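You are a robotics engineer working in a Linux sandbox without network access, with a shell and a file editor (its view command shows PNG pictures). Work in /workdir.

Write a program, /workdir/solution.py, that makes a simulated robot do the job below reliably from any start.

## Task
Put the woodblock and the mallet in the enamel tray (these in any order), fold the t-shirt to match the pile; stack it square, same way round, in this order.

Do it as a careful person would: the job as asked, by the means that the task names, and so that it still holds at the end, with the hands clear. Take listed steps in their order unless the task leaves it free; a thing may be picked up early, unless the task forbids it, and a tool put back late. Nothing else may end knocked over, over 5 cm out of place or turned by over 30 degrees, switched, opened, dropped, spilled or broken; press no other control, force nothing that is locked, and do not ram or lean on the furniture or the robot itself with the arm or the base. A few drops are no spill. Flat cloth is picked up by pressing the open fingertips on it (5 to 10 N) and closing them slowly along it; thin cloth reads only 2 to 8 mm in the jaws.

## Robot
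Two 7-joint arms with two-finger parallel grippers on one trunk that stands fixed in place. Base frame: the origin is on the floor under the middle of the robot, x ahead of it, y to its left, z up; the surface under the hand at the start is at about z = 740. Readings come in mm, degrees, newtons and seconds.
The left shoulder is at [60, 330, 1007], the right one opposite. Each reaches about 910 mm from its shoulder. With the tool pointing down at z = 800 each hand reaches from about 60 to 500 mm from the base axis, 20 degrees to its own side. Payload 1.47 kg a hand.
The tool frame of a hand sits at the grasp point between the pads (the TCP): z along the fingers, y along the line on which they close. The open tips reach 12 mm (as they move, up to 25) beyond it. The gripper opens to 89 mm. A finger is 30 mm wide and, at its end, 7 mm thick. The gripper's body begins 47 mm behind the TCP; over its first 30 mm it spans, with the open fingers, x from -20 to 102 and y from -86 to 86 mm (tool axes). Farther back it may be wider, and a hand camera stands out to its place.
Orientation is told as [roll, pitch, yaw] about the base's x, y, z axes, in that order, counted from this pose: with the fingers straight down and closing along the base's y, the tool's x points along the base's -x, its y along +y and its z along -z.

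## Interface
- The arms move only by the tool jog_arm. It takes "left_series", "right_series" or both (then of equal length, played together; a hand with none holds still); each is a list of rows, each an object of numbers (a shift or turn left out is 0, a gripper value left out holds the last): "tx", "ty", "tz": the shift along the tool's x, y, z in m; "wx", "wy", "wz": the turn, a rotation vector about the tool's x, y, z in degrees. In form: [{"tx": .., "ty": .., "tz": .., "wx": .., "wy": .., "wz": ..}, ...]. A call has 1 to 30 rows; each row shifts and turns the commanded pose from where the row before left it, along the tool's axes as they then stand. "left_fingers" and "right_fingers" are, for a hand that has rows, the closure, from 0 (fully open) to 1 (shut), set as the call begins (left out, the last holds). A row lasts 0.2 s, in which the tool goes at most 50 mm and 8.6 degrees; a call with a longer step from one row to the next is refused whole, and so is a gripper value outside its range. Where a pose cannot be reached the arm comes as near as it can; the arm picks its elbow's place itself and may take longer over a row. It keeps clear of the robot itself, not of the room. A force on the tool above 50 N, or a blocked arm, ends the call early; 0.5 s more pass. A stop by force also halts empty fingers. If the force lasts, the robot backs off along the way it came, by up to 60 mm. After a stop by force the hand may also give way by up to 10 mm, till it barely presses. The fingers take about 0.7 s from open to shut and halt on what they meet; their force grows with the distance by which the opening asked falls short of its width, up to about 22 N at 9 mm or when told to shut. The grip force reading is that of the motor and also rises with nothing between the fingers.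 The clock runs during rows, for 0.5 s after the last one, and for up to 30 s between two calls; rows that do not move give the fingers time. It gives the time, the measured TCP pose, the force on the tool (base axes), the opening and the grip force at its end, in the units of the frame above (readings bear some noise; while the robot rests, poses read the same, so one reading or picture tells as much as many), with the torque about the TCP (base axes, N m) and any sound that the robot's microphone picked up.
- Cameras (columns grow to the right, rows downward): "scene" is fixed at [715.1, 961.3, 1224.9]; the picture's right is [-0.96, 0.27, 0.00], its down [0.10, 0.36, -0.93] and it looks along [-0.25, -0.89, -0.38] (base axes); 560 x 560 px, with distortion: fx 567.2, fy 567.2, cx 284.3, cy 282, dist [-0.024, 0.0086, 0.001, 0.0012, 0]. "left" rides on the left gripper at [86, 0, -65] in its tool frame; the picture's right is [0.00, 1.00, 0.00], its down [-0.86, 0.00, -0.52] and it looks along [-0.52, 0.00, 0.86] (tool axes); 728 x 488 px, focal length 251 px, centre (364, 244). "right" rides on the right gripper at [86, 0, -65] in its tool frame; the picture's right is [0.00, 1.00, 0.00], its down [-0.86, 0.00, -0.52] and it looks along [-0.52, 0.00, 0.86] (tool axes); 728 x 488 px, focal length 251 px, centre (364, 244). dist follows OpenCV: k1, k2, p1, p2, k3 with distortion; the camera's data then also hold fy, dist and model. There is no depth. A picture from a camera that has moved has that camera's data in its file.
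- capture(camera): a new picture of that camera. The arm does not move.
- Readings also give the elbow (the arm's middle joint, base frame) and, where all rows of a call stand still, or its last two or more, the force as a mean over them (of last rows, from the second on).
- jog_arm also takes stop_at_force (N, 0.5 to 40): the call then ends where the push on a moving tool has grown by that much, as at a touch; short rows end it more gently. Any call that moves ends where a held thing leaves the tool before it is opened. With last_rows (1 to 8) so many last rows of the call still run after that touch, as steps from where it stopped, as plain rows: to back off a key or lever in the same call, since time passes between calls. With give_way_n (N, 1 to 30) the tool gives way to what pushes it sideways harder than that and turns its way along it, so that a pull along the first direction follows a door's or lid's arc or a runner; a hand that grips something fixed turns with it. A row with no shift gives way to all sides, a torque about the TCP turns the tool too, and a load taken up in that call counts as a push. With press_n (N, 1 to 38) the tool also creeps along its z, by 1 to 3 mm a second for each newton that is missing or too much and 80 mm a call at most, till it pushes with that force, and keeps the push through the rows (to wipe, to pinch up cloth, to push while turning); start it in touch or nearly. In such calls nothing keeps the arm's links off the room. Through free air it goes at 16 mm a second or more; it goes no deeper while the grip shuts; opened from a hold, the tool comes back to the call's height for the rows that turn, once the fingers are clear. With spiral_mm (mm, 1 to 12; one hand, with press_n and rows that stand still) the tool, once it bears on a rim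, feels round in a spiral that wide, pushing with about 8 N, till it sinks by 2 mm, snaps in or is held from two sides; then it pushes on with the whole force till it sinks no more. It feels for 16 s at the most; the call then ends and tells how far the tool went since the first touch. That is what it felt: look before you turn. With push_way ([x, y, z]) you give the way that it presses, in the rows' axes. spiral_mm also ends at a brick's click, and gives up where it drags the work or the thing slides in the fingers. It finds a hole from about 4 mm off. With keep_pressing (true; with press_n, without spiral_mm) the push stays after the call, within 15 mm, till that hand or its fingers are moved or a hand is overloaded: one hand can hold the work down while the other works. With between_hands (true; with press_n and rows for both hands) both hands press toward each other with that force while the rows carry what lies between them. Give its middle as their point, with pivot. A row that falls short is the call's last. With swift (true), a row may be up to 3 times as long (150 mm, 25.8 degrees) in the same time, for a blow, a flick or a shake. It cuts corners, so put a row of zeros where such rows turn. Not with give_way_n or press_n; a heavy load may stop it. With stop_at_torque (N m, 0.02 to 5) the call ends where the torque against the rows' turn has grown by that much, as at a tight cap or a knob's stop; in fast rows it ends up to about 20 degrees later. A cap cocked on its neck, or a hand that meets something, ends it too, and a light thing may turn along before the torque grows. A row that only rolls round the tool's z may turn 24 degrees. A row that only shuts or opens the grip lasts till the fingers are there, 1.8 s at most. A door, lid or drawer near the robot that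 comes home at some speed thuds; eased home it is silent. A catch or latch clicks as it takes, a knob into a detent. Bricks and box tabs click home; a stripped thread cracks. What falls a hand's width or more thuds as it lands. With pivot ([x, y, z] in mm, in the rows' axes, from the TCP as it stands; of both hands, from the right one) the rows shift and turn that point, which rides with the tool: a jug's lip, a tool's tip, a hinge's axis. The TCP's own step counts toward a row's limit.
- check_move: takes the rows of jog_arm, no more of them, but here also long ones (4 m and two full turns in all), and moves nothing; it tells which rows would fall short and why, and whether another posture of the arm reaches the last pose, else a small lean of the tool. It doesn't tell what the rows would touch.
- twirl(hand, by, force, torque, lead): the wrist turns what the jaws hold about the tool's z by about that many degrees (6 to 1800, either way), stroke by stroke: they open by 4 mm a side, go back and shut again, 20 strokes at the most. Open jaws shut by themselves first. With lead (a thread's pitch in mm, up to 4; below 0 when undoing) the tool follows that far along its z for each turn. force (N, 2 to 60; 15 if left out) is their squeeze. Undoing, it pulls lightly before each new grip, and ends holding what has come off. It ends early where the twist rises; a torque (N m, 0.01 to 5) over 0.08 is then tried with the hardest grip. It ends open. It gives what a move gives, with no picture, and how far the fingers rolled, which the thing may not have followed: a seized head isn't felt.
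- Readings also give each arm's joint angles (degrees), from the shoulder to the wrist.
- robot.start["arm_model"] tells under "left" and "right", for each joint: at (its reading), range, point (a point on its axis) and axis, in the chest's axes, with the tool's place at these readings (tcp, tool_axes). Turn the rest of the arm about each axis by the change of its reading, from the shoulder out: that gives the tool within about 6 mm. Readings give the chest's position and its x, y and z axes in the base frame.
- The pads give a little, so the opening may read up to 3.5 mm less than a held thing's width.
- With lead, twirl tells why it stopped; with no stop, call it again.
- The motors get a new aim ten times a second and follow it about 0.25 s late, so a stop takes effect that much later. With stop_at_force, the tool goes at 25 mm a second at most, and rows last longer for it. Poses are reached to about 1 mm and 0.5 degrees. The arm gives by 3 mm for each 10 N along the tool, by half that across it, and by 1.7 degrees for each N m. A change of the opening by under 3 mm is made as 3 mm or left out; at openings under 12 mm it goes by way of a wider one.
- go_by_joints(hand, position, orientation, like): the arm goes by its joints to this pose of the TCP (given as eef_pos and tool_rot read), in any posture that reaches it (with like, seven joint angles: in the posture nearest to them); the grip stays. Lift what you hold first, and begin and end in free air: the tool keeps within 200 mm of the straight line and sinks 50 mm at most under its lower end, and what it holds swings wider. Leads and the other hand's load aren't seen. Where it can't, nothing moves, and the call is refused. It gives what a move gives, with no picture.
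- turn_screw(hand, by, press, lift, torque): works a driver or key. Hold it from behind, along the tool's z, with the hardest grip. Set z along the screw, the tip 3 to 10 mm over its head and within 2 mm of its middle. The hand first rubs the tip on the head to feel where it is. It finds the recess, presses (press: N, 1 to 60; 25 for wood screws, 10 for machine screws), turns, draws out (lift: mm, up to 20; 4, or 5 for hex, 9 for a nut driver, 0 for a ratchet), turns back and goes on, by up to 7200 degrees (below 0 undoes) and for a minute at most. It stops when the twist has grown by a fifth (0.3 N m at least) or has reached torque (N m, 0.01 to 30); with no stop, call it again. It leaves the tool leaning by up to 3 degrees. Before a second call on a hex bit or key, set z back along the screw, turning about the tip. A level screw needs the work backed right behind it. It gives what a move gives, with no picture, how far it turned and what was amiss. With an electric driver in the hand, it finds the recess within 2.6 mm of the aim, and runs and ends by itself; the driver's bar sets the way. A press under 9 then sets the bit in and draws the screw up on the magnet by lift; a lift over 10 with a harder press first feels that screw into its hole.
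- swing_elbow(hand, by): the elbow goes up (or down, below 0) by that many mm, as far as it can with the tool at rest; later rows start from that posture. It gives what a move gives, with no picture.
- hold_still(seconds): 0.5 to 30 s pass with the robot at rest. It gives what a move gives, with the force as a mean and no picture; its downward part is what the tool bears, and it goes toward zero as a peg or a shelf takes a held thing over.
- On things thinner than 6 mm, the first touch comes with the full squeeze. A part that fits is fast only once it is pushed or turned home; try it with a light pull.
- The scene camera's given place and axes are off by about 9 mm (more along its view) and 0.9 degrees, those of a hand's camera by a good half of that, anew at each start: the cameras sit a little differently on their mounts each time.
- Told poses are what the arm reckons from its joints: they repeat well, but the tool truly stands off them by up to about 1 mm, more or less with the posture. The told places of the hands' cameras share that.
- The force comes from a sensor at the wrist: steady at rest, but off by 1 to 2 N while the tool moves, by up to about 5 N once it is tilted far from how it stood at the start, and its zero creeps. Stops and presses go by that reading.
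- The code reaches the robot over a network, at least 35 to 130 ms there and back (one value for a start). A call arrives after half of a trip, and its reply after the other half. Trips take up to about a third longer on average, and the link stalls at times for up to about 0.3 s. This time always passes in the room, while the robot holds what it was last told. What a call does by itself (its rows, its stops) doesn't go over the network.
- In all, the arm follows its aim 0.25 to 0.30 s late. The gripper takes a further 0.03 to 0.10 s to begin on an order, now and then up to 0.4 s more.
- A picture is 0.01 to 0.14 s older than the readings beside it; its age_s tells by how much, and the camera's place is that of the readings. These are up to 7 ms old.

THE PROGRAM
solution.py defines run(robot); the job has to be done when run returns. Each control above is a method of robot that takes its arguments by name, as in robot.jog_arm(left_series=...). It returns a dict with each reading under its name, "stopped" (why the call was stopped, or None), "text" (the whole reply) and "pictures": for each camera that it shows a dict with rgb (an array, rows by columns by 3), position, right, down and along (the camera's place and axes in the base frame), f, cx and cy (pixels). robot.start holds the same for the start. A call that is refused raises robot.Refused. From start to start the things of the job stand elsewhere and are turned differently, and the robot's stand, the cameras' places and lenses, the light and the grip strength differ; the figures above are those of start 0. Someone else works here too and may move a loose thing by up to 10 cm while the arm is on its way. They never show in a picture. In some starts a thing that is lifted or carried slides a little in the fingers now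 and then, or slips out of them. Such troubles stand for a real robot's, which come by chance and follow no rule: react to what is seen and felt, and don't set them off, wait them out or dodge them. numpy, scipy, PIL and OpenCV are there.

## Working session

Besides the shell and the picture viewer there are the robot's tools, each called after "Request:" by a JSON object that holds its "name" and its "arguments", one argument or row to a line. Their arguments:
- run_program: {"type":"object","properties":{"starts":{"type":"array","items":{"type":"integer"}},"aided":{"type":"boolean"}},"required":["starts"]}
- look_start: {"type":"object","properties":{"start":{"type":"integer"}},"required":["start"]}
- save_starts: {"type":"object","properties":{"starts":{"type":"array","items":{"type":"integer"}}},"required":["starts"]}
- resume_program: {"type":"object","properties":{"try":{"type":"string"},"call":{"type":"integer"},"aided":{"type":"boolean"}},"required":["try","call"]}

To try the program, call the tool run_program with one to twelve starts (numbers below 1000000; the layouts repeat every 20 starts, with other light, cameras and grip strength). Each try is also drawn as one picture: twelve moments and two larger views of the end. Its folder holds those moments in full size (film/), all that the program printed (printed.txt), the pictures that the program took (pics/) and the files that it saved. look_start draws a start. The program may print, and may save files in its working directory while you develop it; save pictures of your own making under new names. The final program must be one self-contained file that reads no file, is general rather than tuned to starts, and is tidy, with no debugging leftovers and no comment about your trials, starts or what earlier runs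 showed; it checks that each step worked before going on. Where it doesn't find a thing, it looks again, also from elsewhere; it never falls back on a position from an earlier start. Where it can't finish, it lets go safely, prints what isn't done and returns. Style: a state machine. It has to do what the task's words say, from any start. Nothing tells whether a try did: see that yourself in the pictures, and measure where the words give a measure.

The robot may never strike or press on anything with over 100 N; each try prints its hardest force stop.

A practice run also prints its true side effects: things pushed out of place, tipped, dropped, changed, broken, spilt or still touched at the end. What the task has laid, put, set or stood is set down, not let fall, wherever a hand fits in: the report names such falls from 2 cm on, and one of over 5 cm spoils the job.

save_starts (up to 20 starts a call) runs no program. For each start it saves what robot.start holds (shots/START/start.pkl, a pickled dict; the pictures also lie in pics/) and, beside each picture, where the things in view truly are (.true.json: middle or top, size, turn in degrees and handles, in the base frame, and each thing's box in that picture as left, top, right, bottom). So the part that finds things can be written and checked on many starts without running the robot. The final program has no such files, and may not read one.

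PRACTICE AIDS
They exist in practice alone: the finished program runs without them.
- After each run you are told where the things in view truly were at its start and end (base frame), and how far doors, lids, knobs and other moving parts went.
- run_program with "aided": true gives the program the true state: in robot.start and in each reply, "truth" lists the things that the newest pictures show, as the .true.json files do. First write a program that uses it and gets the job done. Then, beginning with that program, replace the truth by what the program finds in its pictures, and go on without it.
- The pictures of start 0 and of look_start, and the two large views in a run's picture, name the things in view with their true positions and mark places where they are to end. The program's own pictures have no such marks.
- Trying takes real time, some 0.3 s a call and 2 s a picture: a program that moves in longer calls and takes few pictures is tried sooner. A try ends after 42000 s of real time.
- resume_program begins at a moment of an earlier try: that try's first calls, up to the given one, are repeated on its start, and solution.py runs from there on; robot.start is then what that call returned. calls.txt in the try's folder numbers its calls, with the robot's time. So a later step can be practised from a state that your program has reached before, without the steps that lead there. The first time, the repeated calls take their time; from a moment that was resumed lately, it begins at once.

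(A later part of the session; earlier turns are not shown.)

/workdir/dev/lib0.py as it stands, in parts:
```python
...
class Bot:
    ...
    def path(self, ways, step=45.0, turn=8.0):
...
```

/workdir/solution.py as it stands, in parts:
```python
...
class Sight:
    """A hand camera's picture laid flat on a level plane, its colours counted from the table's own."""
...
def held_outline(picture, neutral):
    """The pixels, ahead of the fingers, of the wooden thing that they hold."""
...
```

```bash
cd /workdir; cat dev/vision.py
```

```text
CELL = 2.0
BAND = 6.0
GRID = np.stack(np.meshgrid(np.arange(1000, 100, -CELL), np.arange(860, -760, -CELL), indexing="ij"), -1)
TRAY_SIZE = (240.0, 150.0)
TOOL_SIZE = {"woodblock": (80.0, 54.0), "mallet": (154.0, 50.0)}
TRAY_FLOOR, TRAY_RIM = TABLE + 4, TABLE + 25
PILE_TOP = TABLE + 40
HEM_WIDTH = 315.0
FINGER_GAP = 0.785


def disc(radius):
    return cv2.getStructuringElement(cv2.MORPH_ELLIPSE, (2 * int(radius / CELL) + 1,) * 2)


def grown(mask, radius):
    return cv2.dilate(mask.astype(np.uint8), disc(radius)) > 0


def smoothed(picture):
    return cv2.GaussianBlur(np.asarray(picture["rgb"], np.float32), (0, 0), 0.7)


def tints(rgb):
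    """How red, how blue and how light each pixel is, on a logarithmic scale."""
    log = np.log(rgb + 6)
    return log[..., 0] - log[..., 1], log[..., 2] - log[..., 1], log.max(2)


def is_yellow(red, blue):
    return (blue < -0.38) & (-blue > 1.65 * red)


def is_wood(red, blue):
    return (red > 0.19) & (-blue < 1.5 * red)


class Frame:
    """Axes on the table: u runs along `up`, v to the left of it."""

    def __init__(self, origin, up):
        self.origin, self.up = np.asarray(origin, float), unit(up)
        self.left = across(self.up)

    def local(self, points):
        return (points - self.origin) @ self.up, (points - self.origin) @ self.left

    def at(self, u, v):
        return self.origin + u * self.up + v * self.left


class Patch:
    """A connected region of a flattened picture, with its smallest enclosing rectangle."""

    def __init__(self, contour, hidden):
        self.mask = cv2.drawContours(np.zeros(hidden.shape, np.uint8), [contour], -1, 1, -1) > 0
        self.points = GRID[self.mask]
        self.rim = GRID[contour[:, 0, 1], contour[:, 0, 0]]
        self.area = len(self.points) * CELL ** 2
        self.whole = not (grown(self.mask, 6) & hidden).any()
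        centre, sides, angle = cv2.minAreaRect(self.rim.astype(np.float32))
        self.frame = Frame(centre, towards(angle + 90 * (sides[1] > sides[0])))
        self.length, self.width = max(sides) + CELL, min(sides) + CELL
        self.fill = self.area / (self.length * self.width)


class Sight:
    """A hand camera's picture laid flat on a level plane, its colours counted from the table's own."""

    def __init__(self, picture, error, level):
        right, down, along = (np.array(picture[k], float) for k in ("right", "down", "along"))
        self.eye = np.array(picture["position"], float)
        self.right = unit(right[:2])
        self.eye[:2] -= error[0] * self.right + error[1] * across(self.right)
        self.eye += error[2] * along
        rays = np.dstack([GRID - self.eye[:2], np.full(GRID.shape[:2], level - self.eye[2])])
        depth = np.maximum(rays @ along, 1e-3)
        x, y = np.clip(rays @ right / depth, -3, 3), np.clip(rays @ down / depth, -3, 3)
        k1, k2 = picture.get("dist", (0, 0))[:2]
        bulge = 1 + k1 * (x * x + y * y) + k2 * (x * x + y * y) ** 2
        col = (picture["cx"] + picture["f"] * x * bulge).astype(np.float32)
        row = (picture["cy"] + picture.get("fy", picture["f"]) * y * bulge).astype(np.float32)
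        rgb = smoothed(picture)
        inside = (col > 0) & (col < rgb.shape[1] - 1) & (row > 0) & (row < rgb.shape[0] - 1)
        red, blue, light = tints(cv2.remap(rgb, col, row, cv2.INTER_LINEAR))
        table = inside & (blue > -0.38) & (GRID[..., 0] > 320) & (np.linalg.norm(rays[..., :2], axis=2) < 450)
        table &= light > np.median(light[table]) - 0.5
        self.neutral = [np.median(c[table]) for c in (red, blue, light)]
        self.red, self.blue, self.light = (c - n for c, n in zip((red, blue, light), self.neutral))
        fingers = (y > 0.1) & (np.abs(np.abs(x) - 0.48 - y / 2) < 0.15 + y / 2) & (self.light < -0.7)
        self.hidden = ~inside | (y > 0.8) | grown(~grown(~fingers, 8), 10)
        self.yellow = ~self.hidden & is_yellow(self.red, self.blue)
        self.wood = ~self.hidden & is_wood(self.red, self.blue)

    def patches(self, mask, least):
        mask = cv2.morphologyEx(mask.astype(np.uint8), cv2.MORPH_OPEN, disc(2))
        contours = cv2.findContours(mask, cv2.RETR_EXTERNAL, cv2.CHAIN_APPROX_NONE)[0]
        return [Patch(c, self.hidden) for c in contours if cv2.contourArea(c) * CELL ** 2 > least]

    def cloths(self, leave_out=None):
        mask = self.yellow | (self.wood & ~grown(~grown(self.yellow, 10), 10))
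        return self.patches(mask if leave_out is None else mask & ~leave_out, 8000)

    def printed(self, cloth):
        """The points of a garment that bear its print."""
        return GRID[~grown(~cloth.mask, 4) & ~self.yellow & (self.red > 0.2) & (self.light > -0.6)]


def error_along_view(pictures):
    """How far a camera sits ahead of its told place, from the gap between the open fingers in its pictures."""
    light = np.max([p["rgb"].max(2) / np.median(p["rgb"].max(2)) for p in pictures], 0)
    f, cx, cy = (pictures[0][k] for k in ("f", "cx", "cy"))
    dark = cv2.blur(light, (3, 9))[int(cy + 0.3 * f):int(cy + 0.55 * f)] < 0.5
    gap = np.min(dark[:, int(cx):].argmax(1) + dark[:, int(cx)::-1].argmax(1)) / f
    return 118 * (1 - FINGER_GAP / gap) if 0.86 < gap / FINGER_GAP < 1.2 else 0.0


def error_across_view(ahead, back):
    """How far a camera's pictures are shifted, from two taken at one place and facing opposite ways."""
    reach = 16
    a, b = (cv2.GaussianBlur((s.yellow | s.wood).astype(np.float32), (0, 0), 1.5) for s in (ahead, back))
    shared = ~grown(ahead.hidden | back.hidden, reach * CELL) & (GRID[..., 0] > 240)
    inner = np.s_[reach:-reach, reach:-reach]
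    misfit = cv2.matchTemplate(a, b[inner], cv2.TM_SQDIFF, mask=shared[inner].astype(np.float32))
    cell = np.array(np.unravel_index(np.argmin(misfit), misfit.shape))
    if np.abs(cell - reach).max() == reach:
        return None
    shift = (reach - cell) * CELL / 2
    return np.array([shift @ ahead.right, shift @ across(ahead.right)])


def near_edge(sights):
    """The x of the table's near edge: where the plain top first gives way to floor or stand."""
    ends = []
    for s in sights:
        band = np.abs(GRID[0, :, 1] - s.eye[1]) < 130
        rows = GRID[:, 0, 0] < 380
        red, light = (cv2.blur(c, (9, 1))[rows][:, band] for c in (s.red, s.light))
        step = np.abs(light[2:] - light[:-2]) + 2 * np.abs(red[2:] - red[:-2])
        ends.append(np.percentile(step, 30, axis=1))
    step = np.mean(ends, 0)
    return float(GRID[rows, 0, 0][1:-1][np.argmax(step > 0.12)]) if step.max() > 0.12 else None


def find_tray(sight):
    """The tray's frame, from the outer edge of its bright rim in a picture laid flat at the rim's height."""
    light = np.where(sight.hidden, np.nan, sight.light)
    size = max(light.shape) + 150
    long, short = (int(round(s / 2 / CELL)) for s in TRAY_SIZE)
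    best = (0.0, None)
    for angle in np.arange(-90, 90, 2.0):
        turn = cv2.getRotationMatrix2D((light.shape[1] / 2, light.shape[0] / 2), -angle, 1)
        turn[:, 2] += (size - np.array(light.shape[::-1])) / 2
        turned = cv2.warpAffine(light, turn, (size, size), borderValue=np.nan)
        four = []
        for axis, half, span in ((1, short, (1, 2 * long - 12)), (0, long, (2 * short - 12, 1))):
            rise = np.nan_to_num(np.roll(turned, -2, axis) - np.roll(turned, 2, axis))
            four += [np.roll(cv2.blur(np.clip(s * rise, 0, 0.3), span), s * half, axis) for s in (1, -1)]
        _, score, _, cell = cv2.minMaxLoc(np.minimum.reduce(four) + sum(four) / 8)
        if score > best[0]:
            col, row = cv2.invertAffineTransform(turn) @ (*cell, 1)
            best = (score, Frame(GRID[0, 0] - CELL * np.array([row, col]), towards(angle)))
    find_tray.score = best[0]  #DEV
    return best[1] if best[0] > 0.23 else None


def find_tool(sight, name, edge):
    """The woodblock's or mallet's frame; the mallet's points to its head."""
    wood = sight.wood & (GRID[..., 0] > edge + 4)
    for cloth in sight.cloths():
        wood &= ~grown(cloth.mask, 3)
    slope = cv2.medianBlur((-sight.blue / np.maximum(sight.red, 0.01)).astype(np.float32), 5)
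    tint = slope < 0.88 if name == "woodblock" else slope > 0.8
    length, width = TOOL_SIZE[name]
    for mask in (wood, wood & tint):
        found = [p for p in sight.patches(mask, 2000)
                 if p.whole and -12 < p.length - length < 30 and -12 < p.width - width < 30
                 and tint[p.mask].mean() > 0.5 and sight.wood[grown(p.mask, 14) & ~grown(p.mask, 6)].mean() < 0.3]
        if found:
            break
    else:
        return None
    tool = min(found, key=lambda p: abs(p.length - length) + abs(p.width - width))
    if name == "mallet":
        frame = tool.frame
        for _ in range(2):
            u, v = frame.local(tool.points)
            if u.mean() < (u.min() + u.max()) / 2:
                frame, u, v = Frame(frame.origin, -frame.up), -u, -v
            shaft = (u > u.min() + 10) & (u < u.max() - 58)
            slant, offset = np.polyfit(u[shaft], v[shaft], 1)
            middle = (u.min() + u.max()) / 2
            frame = Frame(frame.at(middle, offset + slant * middle), frame.up + slant * frame.left)
        tool.frame = frame
    return tool


def held_outline(picture, neutral):
    """The pixels, ahead of the fingers, of the wooden thing that they hold."""
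    red, blue = (cv2.blur(c - n, (5, 5)) for c, n in zip(tints(smoothed(picture)), neutral[:2]))
    wood = is_wood(red, blue)[:int(picture["cy"] + 0.3 * picture["f"])]
    labels = cv2.connectedComponents(wood.astype(np.uint8))[1]
    middle = int(picture["cx"])
    return wood & np.isin(labels, labels[-20:, middle - 6:middle + 7])


def likeness(a, b):
    return (a & b).sum() / max(1, (a | b).sum())


def print_in_view(picture):
    """How many pixels of print the right camera sees on the shirt that hangs between the hands."""
    red, blue = (c - np.median(c[:100]) for c in tints(smoothed(picture))[:2])
    yellow = is_yellow(red, blue)
    inner = ~grown(~grown(yellow, 14 * CELL), 18 * CELL)
    return int((inner & ~yellow & (red > 0.18))[:, :int(picture["cx"]) - 60].sum())


def find_hem(cloth):
    """A straight edge as wide as the shirt with square corners: its frame (up into the shirt) and width."""
    hull = cv2.approxPolyDP(cv2.convexHull(cloth.rim.astype(np.float32)), 4, True)[:, 0]
    best = (0.0, None, None)
    for i, a in enumerate(hull):
        for b in hull[:i]:
            width = np.linalg.norm(a - b)
            if not 0.82 < width / HEM_WIDTH < 1.12:
                continue
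            up = across(a - b) * np.sign(across(a - b) @ (cloth.frame.origin - a))
            u, v = Frame((a + b) / 2, up).local(cloth.points)
            strip = u < 110
            within = np.sum(strip & (u > -2) & (np.abs(v) < width / 2 + 2))
            match = within / (strip.sum() - within + 112 * (width + 4) / CELL ** 2)
            if match > best[0]:
                best = (match, Frame((a + b) / 2, up), width)
    find_hem.score = best[0]  #DEV
    if best[0] < 0.84:
        return None
    a, b = (hem_corner(cloth, best[1], side) for side in (1, -1))
    return Frame((a + b) / 2, -across(a - b)), float(np.linalg.norm(a - b))


def hem_corner(cloth, frame, side, weight=1.0):
    """The point of the outline that lies farthest out and, by `weight`, farthest down."""
    u, v = frame.local(cloth.rim)
    out = np.where(u < u.min() + 90, side * v - weight * u, -np.inf)
    return cloth.rim[out > out.max() - 2].mean(0)


def inside_tip(cloth, tip):
    """The middle of the cloth round one of its tips."""
    return cloth.points[np.linalg.norm(cloth.points - tip, axis=1) < 42].mean(0)


def collar_middle(cloth, frame):
    """Midway between the two tips of the collar, or None if they do not show."""
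    hull = cv2.approxPolyDP(cv2.convexHull(cloth.rim.astype(np.float32)), 3, True)[:, 0]
    top = frame.local(hull)[0].max()
    middles = [(a + b) / 2 for a, b in zip(hull, np.roll(hull, 1, 0))
               if 85 < abs((a - b) @ frame.left) < 140 and frame.local((a + b) / 2)[0] > top - 16]
    return middles[0] if middles else None


def edges(cloth, frame, first, last):
    """Where a cloth's left and right edges run between two levels of the frame."""
    u, v = frame.local(cloth.points)
    bands = [v[np.abs(u - level) < BAND / 2] for level in np.arange(first, last, BAND)]
    return np.array([(b.max() + 1, b.min() - 1) for b in bands if len(b)]).reshape(-1, 2)


def print_frame(sight, cloth):
    """The frame of a folded shirt, pointing to its collar, away from the print; None if no print shows."""
    marks = sight.printed(cloth)
    if len(marks) * CELL ** 2 < 500:
        return None
    offset = cloth.frame.origin - marks.mean(0)
    ways = [s * w for w in (cloth.frame.up, cloth.frame.left) for s in (1, -1)]
    return Frame(cloth.frame.origin, max(ways, key=lambda w: w @ offset))


def packet_frame(cloth, collar_way):
    """The frame of a folded shirt, set by its side edges and its fold, and its length."""
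    frame = Frame(cloth.frame.origin, collar_way)
    for _ in range(3):
        u = frame.local(cloth.rim)[0]
        midline = edges(cloth, frame, u.min() + 20, u.max() - 50).mean(1)
        fold = edges(cloth, Frame(frame.origin, -frame.left), -60, 60)[:, 1]
        slant = np.mean([np.polyfit(BAND * np.arange(len(line)), line, 1)[0] for line in (midline, fold)])
        foot = np.median(fold)
        frame = Frame(frame.at((foot + u.max()) / 2, midline.mean()), frame.up + slant * frame.left)
    return frame, float(u.max() + 1 - foot)


def outermost(cloth, frame, side, depth):
    """The middle of a sleeve's outer end, and how far out that end lies."""
    u, v = frame.local(cloth.points)
    out = side * v - 1000 * (u < 170)
    return u[out > out.max() - depth].mean(), out.max()


def far_tips(points):
    """The two points of a footprint that lie farthest apart, the left one first."""
    hull = cv2.convexHull(points.astype(np.float32))[:, 0]
    gaps = np.linalg.norm(hull[:, None] - hull, axis=2)
    return sorted(hull[list(np.unravel_index(gaps.argmax(), gaps.shape))], key=lambda p: -p[1])
```

Request:
{"name": "run_program", "arguments": {
  "starts": [139,70,73,105,103,109,65,106,101,102,107,133],
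  "aided": true
}}

```text
start 139: the program ran to its end; ended at 109 s after 84 calls; force stops 0; side effects: none; picture: runs/016_start139/film.png
truly, at the start (base frame, mm): woodblock middle [346.0, 256.0, 765.0], turned 174.0 degrees; tray top [480.0, 433.0, 744.0], turned -89.0 degrees; mallet middle [563.0, 204.0, 760.0], turned -157.0 degrees; yellow t-shirt middle [488.0, -43.0, 771.0], its own corners (two of the hem, then the upper outer ends) [[565.0, -36.0, 741.0], [493.0, -46.0, 741.0], [437.0, 58.0, 741.0], [542.0, -118.0, 741.0]], the middle of its top edge [403.0, -19.0, 745.0], 21% lying open; folded yellow t-shirt middle [447.0, -411.0, 771.0], turned -103.0 degrees; folded yellow t-shirt middle [457.0, -412.0, 750.0], turned -106.0 degrees; washing tub middle [817.0, -365.0, 782.0], turned -112.0 degrees; enamel tray middle [480.0, 433.0, 752.0], turned -89.0 degrees
truly, at the end (base frame, mm): woodblock middle [431.0, 404.0, 769.0], turned 92.0 degrees; tray top [480.0, 433.0, 744.0], turned -89.0 degrees; mallet middle [484.0, 467.0, 764.0], turned -90.0 degrees; yellow t-shirt middle [488.0, -43.0, 771.0], its own corners (two of the hem, then the upper outer ends) [[565.0, -36.0, 741.0], [493.0, -46.0, 741.0], [437.0, 58.0, 741.0], [542.0, -118.0, 741.0]], the middle of its top edge [403.0, -19.0, 745.0], 21% lying open; folded yellow t-shirt middle [447.0, -411.0, 771.0], turned -103.0 degrees; folded yellow t-shirt middle [457.0, -412.0, 750.0], turned -106.0 degrees; enamel tray middle [480.0, 433.0, 752.0], turned -89.0 degrees
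put_away: the mallet is not in the fingers
not done: fold the t-shirt; stack it square on the pile

start 70: the program ran to its end; ended at 81 s after 72 calls; force stops 0; side effects: none; picture: runs/016_start70/film.png
truly, at the start (base frame, mm): woodblock middle [347.0, 340.0, 765.0], turned 14.0 degrees; tray top [415.0, 513.0, 744.0], turned -96.0 degrees; mallet middle [578.0, 265.0, 760.0], turned -46.0 degrees; yellow t-shirt middle [492.0, 83.0, 771.0], its own corners (two of the hem, then the upper outer ends) [[415.0, 76.0, 741.0], [487.0, 86.0, 741.0], [543.0, -18.0, 741.0], [438.0, 159.0, 741.0]], the middle of its top edge [577.0, 59.0, 745.0], 20% lying open; folded yellow t-shirt middle [438.0, -318.0, 771.0], turned -69.0 degrees; folded yellow t-shirt middle [447.0, -309.0, 750.0], turned -72.0 degrees
truly, at the end (base frame, mm): woodblock middle [368.0, 490.0, 769.0], turned 84.0 degrees; tray top [415.0, 513.0, 744.0], turned -96.0 degrees; mallet middle [418.0, 549.0, 764.0], turned -95.0 degrees; yellow t-shirt middle [492.0, 83.0, 771.0], its own corners (two of the hem, then the upper outer ends) [[415.0, 76.0, 741.0], [487.0, 86.0, 741.0], [543.0, -18.0, 741.0], [438.0, 159.0, 741.0]], the middle of its top edge [577.0, 59.0, 745.0], 20% lying open; folded yellow t-shirt middle [438.0, -318.0, 771.0], turned -69.0 degrees; folded yellow t-shirt middle [447.0, -309.0, 750.0], turned -72.0 degrees; enamel tray middle [415.0, 513.0, 752.0], turned -96.0 degrees; washing tub middle [792.0, -270.0, 782.0], turned -80.0 degrees
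not done: fold the t-shirt; stack it square on the pile

start 73: the program ran to its end; ended at 82 s after 76 calls; force stops 0; side effects: none; picture: runs/016_start73/film.png
truly, at the start (base frame, mm): woodblock middle [380.0, 238.0, 765.0], turned -31.0 degrees; tray top [473.0, 481.0, 744.0], turned -78.0 degrees; mallet middle [495.0, 261.0, 760.0], turned 168.0 degrees; yellow t-shirt middle [488.0, 7.0, 771.0], its own corners (two of the hem, then the upper outer ends) [[565.0, 14.0, 741.0], [493.0, 4.0, 741.0], [437.0, 108.0, 741.0], [542.0, -68.0, 741.0]], the middle of its top edge [403.0, 31.0, 745.0], 21% lying open; folded yellow t-shirt middle [441.0, -363.0, 771.0], turned -94.0 degrees; folded yellow t-shirt middle [451.0, -364.0, 750.0], turned -97.0 degrees; enamel tray middle [473.0, 481.0, 752.0], turned -78.0 degrees
truly, at the end (base frame, mm): woodblock middle [524.0, 462.0, 769.0], turned -78.0 degrees; tray top [473.0, 481.0, 744.0], turned -78.0 degrees; mallet middle [467.0, 515.0, 764.0], turned 102.0 degrees; yellow t-shirt middle [488.0, 7.0, 771.0], its own corners (two of the hem, then the upper outer ends) [[565.0, 14.0, 741.0], [493.0, 4.0, 741.0], [437.0, 108.0, 741.0], [542.0, -68.0, 741.0]], the middle of its top edge [403.0, 31.0, 745.0], 21% lying open; folded yellow t-shirt middle [441.0, -363.0, 771.0], turned -94.0 degrees; folded yellow t-shirt middle [451.0, -364.0, 750.0], turned -97.0 degrees; enamel tray middle [473.0, 481.0, 752.0], turned -78.0 degrees; washing tub middle [743.0, -370.0, 782.0], turned -94.0 degrees
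not done: fold the t-shirt; stack it square on the pile

start 105: the program ran to its end; ended at 99 s after 86 calls; force stops 0; side effects: none; picture: runs/016_start105/film.png
truly, at the start (base frame, mm): woodblock middle [327.0, 236.0, 765.0], turned -157.0 degrees; tray top [365.0, 470.0, 744.0], turned -101.0 degrees; mallet middle [525.0, 239.0, 760.0], turned 74.0 degrees; yellow t-shirt middle [442.0, 33.0, 771.0], its own corners (two of the hem, then the upper outer ends) [[365.0, 26.0, 741.0], [437.0, 36.0, 741.0], [493.0, -68.0, 741.0], [388.0, 109.0, 741.0]], the middle of its top edge [527.0, 9.0, 745.0], 20% lying open; folded yellow t-shirt middle [364.0, -358.0, 771.0], turned -87.0 degrees; folded yellow t-shirt middle [375.0, -352.0, 750.0], turned -90.0 degrees; washing tub middle [674.0, -334.0, 782.0], turned -93.0 degrees; enamel tray middle [365.0, 470.0, 752.0], turned -101.0 degrees
truly, at the end (base frame, mm): woodblock middle [398.0, 430.0, 769.0], turned -102.0 degrees; tray top [365.0, 470.0, 744.0], turned -101.0 degrees; mallet middle [370.0, 502.0, 764.0], turned 77.0 degrees; yellow t-shirt middle [442.0, 33.0, 771.0], its own corners (two of the hem, then the upper outer ends) [[365.0, 26.0, 741.0], [437.0, 36.0, 741.0], [493.0, -68.0, 741.0], [388.0, 109.0, 741.0]], the middle of its top edge [527.0, 9.0, 745.0], 20% lying open; folded yellow t-shirt middle [364.0, -358.0, 771.0], turned -87.0 degrees; folded yellow t-shirt middle [375.0, -352.0, 750.0], turned -90.0 degrees; washing tub middle [674.0, -334.0, 782.0], turned -93.0 degrees; enamel tray middle [365.0, 470.0, 752.0], turned -101.0 degrees
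put_away: the woodblock is not in the fingers
not done: fold the t-shirt; stack it square on the pile

start 103: the program ran to its end; ended at 82 s after 58 calls; force stops 0; side effects: none; picture: runs/016_start103/film.png
truly, at the start (base frame, mm): woodblock middle [322.0, 293.0, 765.0], turned 92.0 degrees; tray top [477.0, 525.0, 744.0], turned -90.0 degrees; mallet middle [475.0, 303.0, 760.0], turned 133.0 degrees; yellow t-shirt middle [488.0, 57.0, 771.0], its own corners (two of the hem, then the upper outer ends) [[565.0, 64.0, 741.0], [493.0, 54.0, 741.0], [437.0, 158.0, 741.0], [542.0, -18.0, 741.0]], the middle of its top edge [403.0, 81.0, 745.0], 21% lying open; folded yellow t-shirt middle [463.0, -288.0, 771.0], turned -80.0 degrees; folded yellow t-shirt middle [474.0, -276.0, 750.0], turned -83.0 degrees; enamel tray middle [477.0, 525.0, 752.0], turned -90.0 degrees
truly, at the end (base frame, mm): woodblock middle [519.0, 496.0, 769.0], turned 90.0 degrees; tray top [477.0, 525.0, 744.0], turned -90.0 degrees; mallet middle [475.0, 560.0, 764.0], turned 90.0 degrees; yellow t-shirt middle [488.0, 57.0, 771.0], its own corners (two of the hem, then the upper outer ends) [[565.0, 64.0, 741.0], [493.0, 54.0, 741.0], [437.0, 158.0, 741.0], [542.0, -18.0, 741.0]], the middle of its top edge [403.0, 81.0, 745.0], 21% lying open; folded yellow t-shirt middle [463.0, -288.0, 771.0], turned -80.0 degrees; folded yellow t-shirt middle [474.0, -276.0, 750.0], turned -83.0 degrees; enamel tray middle [477.0, 525.0, 752.0], turned -90.0 degrees; washing tub middle [791.0, -254.0, 782.0], turned -115.0 degrees
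the woodblock has slid in the fingers
not done: fold the t-shirt; stack it square on the pile

start 109: the program ran to its end; ended at 82 s after 68 calls; force stops 0; side effects: none; picture: runs/016_start109/film.png
truly, at the start (base frame, mm): woodblock middle [404.0, 242.0, 765.0], turned -31.0 degrees; tray top [482.0, 417.0, 744.0], turned -104.0 degrees; mallet middle [573.0, 207.0, 760.0], turned -58.0 degrees; yellow t-shirt middle [538.0, -43.0, 771.0], its own corners (two of the hem, then the upper outer ends) [[615.0, -36.0, 741.0], [543.0, -46.0, 741.0], [487.0, 58.0, 741.0], [592.0, -118.0, 741.0]], the middle of its top edge [453.0, -19.0, 745.0], 21% lying open; folded yellow t-shirt middle [470.0, -435.0, 771.0], turned -89.0 degrees; folded yellow t-shirt middle [480.0, -431.0, 750.0], turned -91.0 degrees
truly, at the end (base frame, mm): woodblock middle [430.0, 400.0, 769.0], turned -104.0 degrees; tray top [482.0, 417.0, 744.0], turned -104.0 degrees; mallet middle [487.0, 449.0, 764.0], turned -103.0 degrees; yellow t-shirt middle [538.0, -43.0, 771.0], its own corners (two of the hem, then the upper outer ends) [[615.0, -36.0, 741.0], [543.0, -46.0, 741.0], [487.0, 58.0, 741.0], [592.0, -118.0, 741.0]], the middle of its top edge [453.0, -19.0, 745.0], 21% lying open; folded yellow t-shirt middle [470.0, -435.0, 771.0], turned -89.0 degrees; folded yellow t-shirt middle [480.0, -431.0, 750.0], turned -91.0 degrees; enamel tray middle [482.0, 417.0, 752.0], turned -104.0 degrees
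not done: fold the t-shirt; stack it square on the pile

start 65: the program ran to its end; ended at 82 s after 74 calls; force stops 0; side effects: none; picture: runs/016_start65/film.png
truly, at the start (base frame, mm): woodblock middle [327.0, 236.0, 765.0], turned -157.0 degrees; tray top [365.0, 470.0, 744.0], turned -101.0 degrees; mallet middle [525.0, 239.0, 760.0], turned 74.0 degrees; yellow t-shirt middle [442.0, 33.0, 771.0], its own corners (two of the hem, then the upper outer ends) [[365.0, 26.0, 741.0], [437.0, 36.0, 741.0], [493.0, -68.0, 741.0], [388.0, 109.0, 741.0]], the middle of its top edge [527.0, 9.0, 745.0], 20% lying open; folded yellow t-shirt middle [364.0, -358.0, 771.0], turned -87.0 degrees; folded yellow t-shirt middle [375.0, -352.0, 750.0], turned -90.0 degrees; washing tub middle [674.0, -334.0, 782.0], turned -93.0 degrees; enamel tray middle [365.0, 470.0, 752.0], turned -101.0 degrees
truly, at the end (base frame, mm): woodblock middle [401.0, 429.0, 769.0], turned -102.0 degrees; tray top [365.0, 470.0, 744.0], turned -101.0 degrees; mallet middle [372.0, 502.0, 764.0], turned 78.0 degrees; yellow t-shirt middle [442.0, 33.0, 771.0], its own corners (two of the hem, then the upper outer ends) [[365.0, 26.0, 741.0], [437.0, 36.0, 741.0], [493.0, -68.0, 741.0], [388.0, 109.0, 741.0]], the middle of its top edge [527.0, 9.0, 745.0], 20% lying open; folded yellow t-shirt middle [364.0, -358.0, 771.0], turned -87.0 degrees; folded yellow t-shirt middle [375.0, -352.0, 750.0], turned -90.0 degrees; washing tub middle [674.0, -334.0, 782.0], turned -93.0 degrees; enamel tray middle [365.0, 470.0, 752.0], turned -101.0 degrees
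not done: fold the t-shirt; stack it square on the pile

start 106: the program ran to its end; ended at 79 s after 72 calls; force stops 0; side effects: none; picture: runs/016_start106/film.png
truly, at the start (base frame, mm): woodblock middle [327.0, 285.0, 765.0], turned -99.0 degrees; tray top [376.0, 508.0, 744.0], turned -83.0 degrees; mallet middle [545.0, 320.0, 760.0], turned -128.0 degrees; yellow t-shirt middle [438.0, 57.0, 771.0], its own corners (two of the hem, then the upper outer ends) [[515.0, 64.0, 741.0], [443.0, 54.0, 741.0], [387.0, 158.0, 741.0], [492.0, -18.0, 741.0]], the middle of its top edge [353.0, 81.0, 745.0], 21% lying open; folded yellow t-shirt middle [400.0, -361.0, 771.0], turned -91.0 degrees; folded yellow t-shirt middle [410.0, -359.0, 750.0], turned -93.0 degrees; enamel tray middle [376.0, 508.0, 752.0], turned -83.0 degrees
truly, at the end (base frame, mm): woodblock middle [333.0, 475.0, 769.0], turned -82.0 degrees; tray top [376.0, 508.0, 744.0], turned -83.0 degrees; mallet middle [371.0, 543.0, 764.0], turned -83.0 degrees; yellow t-shirt middle [438.0, 57.0, 771.0], its own corners (two of the hem, then the upper outer ends) [[515.0, 64.0, 741.0], [443.0, 54.0, 741.0], [387.0, 158.0, 741.0], [492.0, -18.0, 741.0]], the middle of its top edge [353.0, 81.0, 745.0], 21% lying open; folded yellow t-shirt middle [400.0, -361.0, 771.0], turned -91.0 degrees; folded yellow t-shirt middle [410.0, -359.0, 750.0], turned -93.0 degrees; enamel tray middle [376.0, 508.0, 752.0], turned -83.0 degrees; washing tub middle [750.0, -315.0, 782.0], turned -74.0 degrees
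not done: fold the t-shirt; stack it square on the pile

start 101: the program ran to its end; ended at 79 s after 58 calls; force stops 0; side effects: none; picture: runs/016_start101/film.png
truly, at the start (base frame, mm): woodblock middle [318.0, 261.0, 765.0], turned -63.0 degrees; tray top [473.0, 467.0, 744.0], turned -68.0 degrees; mallet middle [529.0, 252.0, 760.0], turned 118.0 degrees; yellow t-shirt middle [488.0, 7.0, 771.0], its own corners (two of the hem, then the upper outer ends) [[565.0, 14.0, 741.0], [493.0, 4.0, 741.0], [437.0, 108.0, 741.0], [542.0, -68.0, 741.0]], the middle of its top edge [403.0, 31.0, 745.0], 21% lying open; folded yellow t-shirt middle [439.0, -394.0, 771.0], turned -97.0 degrees; folded yellow t-shirt middle [449.0, -398.0, 750.0], turned -99.0 degrees
truly, at the end (base frame, mm): woodblock middle [526.0, 457.0, 769.0], turned -68.0 degrees; tray top [473.0, 467.0, 744.0], turned -68.0 degrees; mallet middle [461.0, 498.0, 764.0], turned 112.0 degrees; yellow t-shirt middle [488.0, 7.0, 771.0], its own corners (two of the hem, then the upper outer ends) [[565.0, 14.0, 741.0], [493.0, 4.0, 741.0], [437.0, 108.0, 741.0], [542.0, -68.0, 741.0]], the middle of its top edge [403.0, 31.0, 745.0], 21% lying open; folded yellow t-shirt middle [439.0, -394.0, 771.0], turned -97.0 degrees; folded yellow t-shirt middle [449.0, -398.0, 750.0], turned -99.0 degrees; enamel tray middle [473.0, 467.0, 752.0], turned -68.0 degrees; washing tub middle [798.0, -335.0, 782.0], turned -90.0 degrees
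the woodblock has slid in the fingers
not done: fold the t-shirt; stack it square on the pile

start 102: the program ran to its end; ended at 77 s after 58 calls; force stops 0; side effects: none; picture: runs/016_start102/film.png
truly, at the start (base frame, mm): woodblock middle [330.0, 213.0, 765.0], turned 137.0 degrees; tray top [445.0, 386.0, 744.0], turned -93.0 degrees; mallet middle [609.0, 206.0, 760.0], turned 58.0 degrees; yellow t-shirt middle [488.0, -43.0, 771.0], its own corners (two of the hem, then the upper outer ends) [[565.0, -36.0, 741.0], [493.0, -46.0, 741.0], [437.0, 58.0, 741.0], [542.0, -118.0, 741.0]], the middle of its top edge [403.0, -19.0, 745.0], 21% lying open; folded yellow t-shirt middle [428.0, -379.0, 771.0], turned -79.0 degrees; folded yellow t-shirt middle [438.0, -367.0, 750.0], turned -82.0 degrees; enamel tray middle [445.0, 386.0, 752.0], turned -93.0 degrees
truly, at the end (base frame, mm): woodblock middle [488.0, 353.0, 769.0], turned 86.0 degrees; tray top [445.0, 386.0, 744.0], turned -93.0 degrees; mallet middle [447.0, 420.0, 764.0], turned 86.0 degrees; yellow t-shirt middle [488.0, -43.0, 771.0], its own corners (two of the hem, then the upper outer ends) [[565.0, -36.0, 741.0], [493.0, -46.0, 741.0], [437.0, 58.0, 741.0], [542.0, -118.0, 741.0]], the middle of its top edge [403.0, -19.0, 745.0], 21% lying open; folded yellow t-shirt middle [428.0, -379.0, 771.0], turned -79.0 degrees; folded yellow t-shirt middle [438.0, -367.0, 750.0], turned -82.0 degrees; enamel tray middle [445.0, 386.0, 752.0], turned -93.0 degrees; washing tub middle [753.0, -348.0, 782.0], turned -89.0 degrees
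the woodblock has slid in the fingers
not done: fold the t-shirt; stack it square on the pile

start 107: the program ran to its end; ended at 102 s after 82 calls; force stops 0; side effects: none; picture: runs/016_start107/film.png
truly, at the start (base frame, mm): woodblock middle [339.0, 265.0, 765.0], turned -19.0 degrees; tray top [425.0, 469.0, 744.0], turned -107.0 degrees; mallet middle [466.0, 239.0, 760.0], turned 30.0 degrees; yellow t-shirt middle [438.0, 7.0, 771.0], its own corners (two of the hem, then the upper outer ends) [[515.0, 14.0, 741.0], [443.0, 4.0, 741.0], [387.0, 108.0, 741.0], [492.0, -68.0, 741.0]], the middle of its top edge [353.0, 31.0, 745.0], 21% lying open; folded yellow t-shirt middle [456.0, -321.0, 771.0], turned -89.0 degrees; folded yellow t-shirt middle [466.0, -318.0, 750.0], turned -92.0 degrees; enamel tray middle [425.0, 469.0, 752.0], turned -107.0 degrees
truly, at the end (base frame, mm): woodblock middle [456.0, 431.0, 769.0], turned -106.0 degrees; tray top [425.0, 469.0, 744.0], turned -107.0 degrees; mallet middle [435.0, 503.0, 764.0], turned 73.0 degrees; yellow t-shirt middle [438.0, 7.0, 771.0], its own corners (two of the hem, then the upper outer ends) [[515.0, 14.0, 741.0], [443.0, 4.0, 741.0], [387.0, 108.0, 741.0], [492.0, -68.0, 741.0]], the middle of its top edge [353.0, 31.0, 745.0], 21% lying open; folded yellow t-shirt middle [456.0, -321.0, 771.0], turned -89.0 degrees; folded yellow t-shirt middle [466.0, -318.0, 750.0], turned -92.0 degrees; enamel tray middle [425.0, 469.0, 752.0], turned -107.0 degrees; washing tub middle [741.0, -299.0, 782.0], turned -94.0 degrees
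put_away: the woodblock is not in the fingers
not done: fold the t-shirt; stack it square on the pile

start 133: the program ran to its end; ended at 82 s after 74 calls; force stops 0; side effects: none; picture: runs/016_start133/film.png
truly, at the start (base frame, mm): woodblock middle [380.0, 238.0, 765.0], turned -31.0 degrees; tray top [473.0, 481.0, 744.0], turned -78.0 degrees; mallet middle [495.0, 261.0, 760.0], turned 168.0 degrees; yellow t-shirt middle [488.0, 7.0, 771.0], its own corners (two of the hem, then the upper outer ends) [[565.0, 14.0, 741.0], [493.0, 4.0, 741.0], [437.0, 108.0, 741.0], [542.0, -68.0, 741.0]], the middle of its top edge [403.0, 31.0, 745.0], 21% lying open; folded yellow t-shirt middle [441.0, -363.0, 771.0], turned -94.0 degrees; folded yellow t-shirt middle [451.0, -364.0, 750.0], turned -97.0 degrees; enamel tray middle [473.0, 481.0, 752.0], turned -78.0 degrees
truly, at the end (base frame, mm): woodblock middle [520.0, 461.0, 769.0], turned -78.0 degrees; tray top [473.0, 481.0, 744.0], turned -78.0 degrees; mallet middle [463.0, 513.0, 764.0], turned 103.0 degrees; yellow t-shirt middle [488.0, 7.0, 771.0], its own corners (two of the hem, then the upper outer ends) [[565.0, 14.0, 741.0], [493.0, 4.0, 741.0], [437.0, 108.0, 741.0], [542.0, -68.0, 741.0]], the middle of its top edge [403.0, 31.0, 745.0], 21% lying open; folded yellow t-shirt middle [441.0, -363.0, 771.0], turned -94.0 degrees; folded yellow t-shirt middle [451.0, -364.0, 750.0], turned -97.0 degrees; enamel tray middle [473.0, 481.0, 752.0], turned -78.0 degrees; washing tub middle [743.0, -370.0, 782.0], turned -94.0 degrees
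not done: fold the t-shirt; stack it square on the pile
```

```bash
cd /workdir; for d in runs/016_*; do echo "== $d"; grep "held" $d/dev.log | awk '{k=$2; if(k!=p){printf "\n  %s n=%s:", k,$3; p=k} printf " %s(%s%s)", $4,$5,$6}' | tr -d '[]'; echo; grep MISHAP $d/dev.log; done
```

```text
== runs/016_start101

  mallet n=23247: 0.97(808.0,848.0,) 0.97(808.0,848.0,) 0.97(807.0,848.0,) 0.96(807.0,848.0,) 0.96(807.0,848.0,) 0.96(807.0,848.0,) 0.96(807.0,848.0,) 0.96(806.0,848.0,) 0.96(807.0,847.0,)
  woodblock n=13812: 0.40(787.0,837.0,)
== runs/016_start102

  mallet n=23429: 0.93(808.0,849.0,) 0.93(808.0,849.0,) 0.92(808.0,848.0,) 0.92(808.0,848.0,) 0.92(808.0,848.0,) 0.92(808.0,848.0,) 0.92(809.0,849.0,) 0.92(808.0,849.0,) 0.92(809.0,849.0,)
  woodblock n=14701: 0.48(787.0,837.0,)
== runs/016_start103

  mallet n=26168: 0.98(808.0,848.0,) 0.98(808.0,848.0,) 0.98(808.0,849.0,) 0.97(808.0,848.0,) 0.97(808.0,848.0,) 0.97(807.0,848.0,) 0.97(808.0,848.0,) 0.97(808.0,848.0,) 0.97(808.0,848.0,)
  woodblock n=15557: 0.66(787.0,837.0,)
== runs/016_start105

  mallet n=17594: 0.97(808.0,849.0,) 0.97(808.0,848.0,) 0.97(808.0,849.0,) 0.97(807.0,848.0,) 0.97(808.0,848.0,) 0.97(807.0,848.0,) 0.97(808.0,849.0,) 0.97(808.0,849.0,) 0.97(807.0,848.0,) 0.97(809.0,849.0,) 0.97(808.0,848.0,)
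  woodblock n=11629: 0.97(787.0,837.0,) 0.97(786.0,836.0,) 0.96(787.0,837.0,) 0.95(787.0,837.0,) 0.94(786.0,837.0,) 0.95(786.0,836.0,) 0.95(786.0,837.0,)
MISHAP Mishap('the woodblock is not in the fingers')
== runs/016_start106

  mallet n=17758: 0.92(808.0,849.0,) 0.92(808.0,849.0,) 0.92(808.0,849.0,) 0.93(808.0,848.0,) 0.93(808.0,849.0,) 0.94(808.0,849.0,) 0.94(808.0,849.0,) 0.94(808.0,849.0,) 0.93(808.0,848.0,) 0.92(809.0,849.0,)
  woodblock n=11090: 0.88(782.0,832.0,) 0.87(781.0,832.0,) 0.87(781.0,832.0,) 0.87(781.0,832.0,) 0.86(780.0,832.0,) 0.86(781.0,832.0,) 0.87(781.0,833.0,)
== runs/016_start107

  mallet n=22300: 0.95(808.0,848.0,) 0.95(807.0,847.0,) 0.95(808.0,848.0,) 0.94(808.0,848.0,) 0.92(807.0,848.0,) 0.92(808.0,848.0,) 0.91(808.0,848.0,) 0.91(807.0,847.0,)
  woodblock n=11700: 0.97(785.0,842.0,) 0.98(785.0,843.0,) 0.97(785.0,842.0,) 0.97(785.0,842.0,) 0.96(786.0,841.0,) 0.95(787.0,840.0,) 0.95(787.0,839.0,) 0.95(788.0,839.0,)
MISHAP Mishap('the woodblock is not in the fingers')
== runs/016_start109

  mallet n=24926: 0.98(808.0,848.0,) 0.97(808.0,848.0,) 0.97(808.0,848.0,) 0.97(808.0,848.0,) 0.97(808.0,849.0,) 0.96(809.0,849.0,) 0.96(808.0,849.0,) 0.95(809.0,849.0,) 0.94(808.0,848.0,)
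  woodblock n=13737: 0.98(787.0,837.0,) 0.98(787.0,837.0,) 0.97(787.0,837.0,) 0.95(787.0,838.0,) 0.95(786.0,837.0,) 0.94(787.0,838.0,)
== runs/016_start133

  mallet n=16931: 0.98(808.0,848.0,) 0.98(808.0,848.0,) 0.99(808.0,849.0,) 0.98(807.0,848.0,) 0.98(808.0,849.0,) 0.98(808.0,849.0,) 0.98(807.0,848.0,) 0.98(808.0,849.0,) 0.98(808.0,849.0,)
  woodblock n=12360: 0.98(787.0,837.0,) 0.98(787.0,838.0,) 0.97(786.0,837.0,) 0.97(787.0,837.0,) 0.97(787.0,837.0,) 0.96(787.0,837.0,) 0.95(786.0,837.0,) 0.96(787.0,838.0,) 0.95(787.0,837.0,)
== runs/016_start139

  mallet n=21130: 0.99(808.0,849.0,) 0.99(808.0,849.0,) 0.98(808.0,848.0,) 0.98(808.0,849.0,) 0.98(808.0,848.0,) 0.98(807.0,848.0,) 0.98(808.0,849.0,) 0.98(807.0,848.0,) 0.98(808.0,848.0,) 0.97(807.0,848.0,) 0.97(808.0,849.0,)
  woodblock n=10433: 0.98(788.0,838.0,) 0.98(787.0,837.0,) 0.97(787.0,837.0,) 0.96(787.0,837.0,) 0.97(788.0,838.0,) 0.96(787.0,837.0,)
MISHAP Mishap('the mallet is not in the fingers')
== runs/016_start65

  mallet n=16031: 0.97(808.0,848.0,) 0.97(808.0,848.0,) 0.98(808.0,849.0,) 0.97(808.0,848.0,) 0.98(809.0,849.0,) 0.97(808.0,848.0,) 0.97(808.0,849.0,) 0.98(808.0,848.0,) 0.97(808.0,849.0,) 0.96(805.0,852.0,) 0.96(804.0,851.0,)
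  woodblock n=11281: 0.98(787.0,837.0,) 0.97(786.0,837.0,) 0.97(786.0,837.0,) 0.95(786.0,837.0,) 0.96(786.0,837.0,) 0.96(787.0,837.0,) 0.96(787.0,837.0,)
== runs/016_start70

  mallet n=22982: 0.99(808.0,849.0,) 0.98(807.0,848.0,) 0.98(808.0,849.0,) 0.98(807.0,848.0,) 0.98(808.0,848.0,) 0.98(807.0,848.0,) 0.97(808.0,848.0,) 0.97(808.0,848.0,) 0.97(808.0,848.0,) 0.98(808.0,848.0,) 0.97(808.0,848.0,)
  woodblock n=12510: 0.96(787.0,837.0,) 0.96(787.0,837.0,) 0.96(787.0,837.0,) 0.96(787.0,837.0,) 0.96(786.0,837.0,) 0.95(787.0,837.0,)
== runs/016_start73

  mallet n=19881: 0.99(809.0,849.0,) 0.99(808.0,848.0,) 0.99(807.0,848.0,) 0.99(809.0,849.0,) 0.99(808.0,848.0,) 0.99(809.0,849.0,) 0.99(807.0,848.0,) 0.99(808.0,849.0,) 0.99(808.0,849.0,) 0.99(808.0,849.0,)
  woodblock n=13420: 0.99(787.0,837.0,) 0.98(786.0,837.0,) 0.98(787.0,837.0,) 0.98(787.0,837.0,) 0.98(786.0,836.0,) 0.98(787.0,837.0,) 0.97(786.0,837.0,) 0.97(787.0,837.0,) 0.96(787.0,837.0,)
```

```bash
cd /workdir; for s in 101 107 105; do echo "== $s"; grep -v "pic \|held" runs/016_start$s/dev.log | cut -c1-200; done; grep "pic .*put_away" runs/016_start101/dev.log | tail -4; ls runs/016_start101/pics | tail -12
```

```text
== 101
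layout 1
== survey
   error {'left': [1.8, 2.6, 4.1], 'right': [-5.9, 2.6, 0.0]} edge 252.0 heap [484.  12.]
== check_tools
   tray [472. 467.] 22 {'mallet': ([-28.0, -219.0], False, False), 'woodblock': ([-216.0, -134.0], False, False)}
== put_away
   tool mallet [529. 251.] -151 [[529.0, 252.0, 760.0], 118.0, 0]
[  105| 30.8] mallet    l:[479,224,766,209,0,0] F[0,0,1] w49.9 e[308,1285] r:[450,-278,1000,-180,0,0] F[0,0,0] w89.0 e[-311,1302]
   STOP left [407 475 763 202   0   0] [408 476 770 202   0   0] stopped in row 18 (left hand): the force on the tool changed by as much as was asked; the 
[  182| 45.7] set       l:[408,476,770,202,0,0] F[0,0,0] w49.9 e[351,1298] r:[450,-278,1000,-180,0,0] F[0,0,0] w89.0 e[-311,1302]
== check_tools
   tray [471. 469.] 22 {'mallet': ([1.0, 29.0], True, True), 'woodblock': ([-217.0, -135.0], False, False)}
== put_away
   tool woodblock [318. 261.] 27 [[318.0, 261.0, 765.0], -63.0, 0]
[  247| 64.1] woodblock l:[318,261,768,207,-2,0] F[0,0,1] w19.8 e[337,1303] r:[450,-278,1000,-180,0,0] F[1,0,0] w89.0 e[-311,1302]
   STOP left [525 456 765 202   0   0] [525 456 773 202   0   0] stopped in row 20 (left hand): the force on the tool changed by as much as was asked; the 
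[  289| 73.0] set       l:[525,456,773,202,0,0] F[0,0,-1] w19.8 e[346,1270] r:[450,-278,1000,-180,0,0] F[0,0,0] w89.0 e[-311,1302]
== check_tools
   tray [472. 467.] 22 {'mallet': ([1.0, 31.0], True, True), 'woodblock': ([46.0, -31.0], True, True)}
== 107
layout 7
== survey
      like right [8, 8, 0, 90, 7, 98, -157] off [6, 0, -6, 0, 1, 0, -1]
   error {'left': [-1.5, -1.7, 0.7], 'right': [-3.7, 2.1, 0.0]} edge 208.0 heap [438.  12.]
== check_tools
   tray [424. 473.] -16 {'mallet': ([104.0, -209.0], False, False), 'woodblock': ([-22.0, -220.0], False, False)}
== put_away
   tool mallet [466. 242.] 120 [[466.0, 239.0, 760.0], 30.0, 0]
[  121| 31.1] mallet    l:[437,292,766,120,0,0] F[0,0,0] w50.4 e[319,1297] r:[450,-278,1000,-180,0,0] F[0,0,0] w88.8 e[-311,1302]
   STOP left [378 520 763 164   0   0] [378 520 770 164   0   0] stopped in row 18 (left hand): the force on the tool changed by as much as was asked; the 
[  201| 45.0] set       l:[378,520,771,164,0,0] F[0,0,1] w50.4 e[357,1300] r:[450,-278,1000,-180,0,0] F[0,0,0] w88.8 e[-311,1302]
== check_tools
   tray [424. 473.] -16 {'mallet': ([0.0, 32.0], True, True), 'woodblock': ([-22.0, -219.0], False, False)}
== put_away
   tool woodblock [340. 266.] 72 [[339.0, 265.0, 765.0], -19.0, 0]
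[  260| 62.4] woodblock l:[340,266,768,251,0,0] F[0,0,0] w0.0 e[313,1303] r:[450,-278,1000,-180,0,0] F[0,0,0] w88.8 e[-311,1302]
MISHAP Mishap('the woodblock is not in the fingers')
[  260| 62.4] mishap    l:[340,266,768,251,0,0] F[0,0,0] w0.0 e[313,1303] r:[450,-278,1000,-180,0,0] F[0,0,0] w88.8 e[-311,1302]
== check_tools
   tray [424. 473.] -16 {'mallet': ([0.0, 32.0], True, True), 'woodblock': ([-72.0, -232.0], False, False)}
== put_away
   tool woodblock [288. 267.] 71 [[287.0, 265.0, 765.0], -20.0, 0]
[  330| 83.0] woodblock l:[289,267,770,251,-7,2] F[0,1,6] w20.0 e[313,1299] r:[450,-278,1000,-180,0,0] F[0,0,0] w88.8 e[-311,1302]
   STOP left [458 430 765 164   0   0] [458 430 771 164   0   0] stopped in row 13 (left hand): the force on the tool changed by as much as was asked; the 
[  398| 96.8] set       l:[458,430,771,164,0,0] F[0,0,0] w20.0 e[346,1292] r:[450,-278,1000,-180,0,0] F[0,0,0] w88.8 e[-311,1302]
== check_tools
   tray [424. 473.] -16 {'mallet': ([1.0, 32.0], True, True), 'woodblock': ([43.0, -30.0], True, True)}
== 105
layout 5
== survey
   error {'left': [-7.5, 3.0, -2.4], 'right': [-2.0, 3.6, 0.0]} edge 202.0 heap [452.  39.]
== check_tools
   tray [363. 470.] -12 {'mallet': ([204.0, -191.0], False, False), 'woodblock': ([14.0, -235.0], False, False)}
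== put_away
   tool mallet [524. 237.] 164 [[525.0, 239.0, 760.0], 74.0, 0]
[  103| 29.6] mallet    l:[509,241,744,164,0,0] F[0,0,0] w20.0 e[298,1270] r:[450,-251,1000,-180,0,0] F[0,0,0] w88.8 e[-314,1303]
   STOP left [354 505 741 168   0   0] [354 505 748 168   0   0] stopped in row 18 (left hand): the force on the tool changed by as much as was asked; the 
[  182| 44.8] set       l:[354,505,748,168,0,0] F[-1,0,0] w20.0 e[357,1300] r:[450,-251,1000,-180,0,0] F[0,0,0] w88.8 e[-314,1303]
== check_tools
   tray [363. 470.] -12 {'mallet': ([-1.0, 29.0], True, True), 'woodblock': ([12.0, -234.0], False, False)}
== put_away
   tool woodblock [326. 234.] 113 [[327.0, 236.0, 765.0], -157.0, 0]
[  243| 62.4] woodblock l:[326,234,768,113,0,0] F[0,0,0] w0.0 e[382,1300] r:[450,-251,1000,-180,0,0] F[0,0,0] w88.8 e[-314,1303]
MISHAP Mishap('the woodblock is not in the fingers')
[  243| 62.4] mishap    l:[326,234,768,113,0,0] F[0,0,0] w0.0 e[382,1300] r:[450,-251,1000,-180,0,0] F[0,0,0] w88.8 e[-314,1303]
== check_tools
   tray [363. 470.] -12 {'mallet': ([-0.0, 29.0], True, True), 'woodblock': ([90.0, -232.0], False, False)}
== put_away
   tool woodblock [404. 220.] 113 [[405.0, 222.0, 765.0], -157.0, 0]
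[  309| 81.7] woodblock l:[404,219,768,113,0,0] F[0,0,0] w20.0 e[316,1300] r:[450,-251,1000,-180,0,0] F[0,0,0] w88.8 e[-314,1303]
   STOP left [401 429 765 168   0   0] [401 429 772 168   0   0] stopped in row 13 (left hand): the force on the tool changed by as much as was asked; the 
[  366| 93.6] set       l:[401,429,772,168,0,0] F[0,0,0] w20.0 e[350,1302] r:[450,-251,1000,-180,0,0] F[0,0,0] w88.8 e[-314,1303]
== check_tools
   tray [363. 470.] -12 {'mallet': ([-0.0, 28.0], True, True), 'woodblock': ([43.0, -34.0], True, True)}
   pic 36 left put_away
   pic 45 left put_away
   pic 49 left put_away
   pic 51 left put_away
043_left.json
043_left.png
052_left.json
052_left.png
055_left.json
055_left.png
060_left.json
060_left.png
062_left.json
062_left.png
071_left.json
071_left.png
```

```bash
cd /workdir; cat > /tmp/ho.py <<'E'
import sys,glob,json,cv2,numpy as np
sys.path.insert(0,'/workdir')
import solution as S
rows=[]
for s in (101,102,103):
    d=f'runs/016_start{s}/pics/'
    fs=sorted(glob.glob(d+'*_left.png'))
    def load(f):
        p=json.load(open(f[:-4]+'.json')); p['rgb']=cv2.imread(f)[...,::-1]; return p
    neutral=S.Sight(load(fs[-4]),np.zeros(3),760).neutral
    row=[]
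    for f in fs[-3:-1]:
        p=load(f); m=S.held_outline(p,neutral)
        im=p['rgb'][...,::-1].copy()
        cs=cv2.findContours(m.astype(np.uint8),cv2.RETR_LIST,cv2.CHAIN_APPROX_NONE)[0]
        cv2.drawContours(im,cs,-1,(0,255,0),1)
        row.append(im)
    rows.append(np.hstack(row))
cv2.imwrite('/tmp/seq.png',cv2.resize(np.vstack(rows),None,fx=.75,fy=.75))
E
python3 /tmp/ho.py
```

```text
(no output)
```

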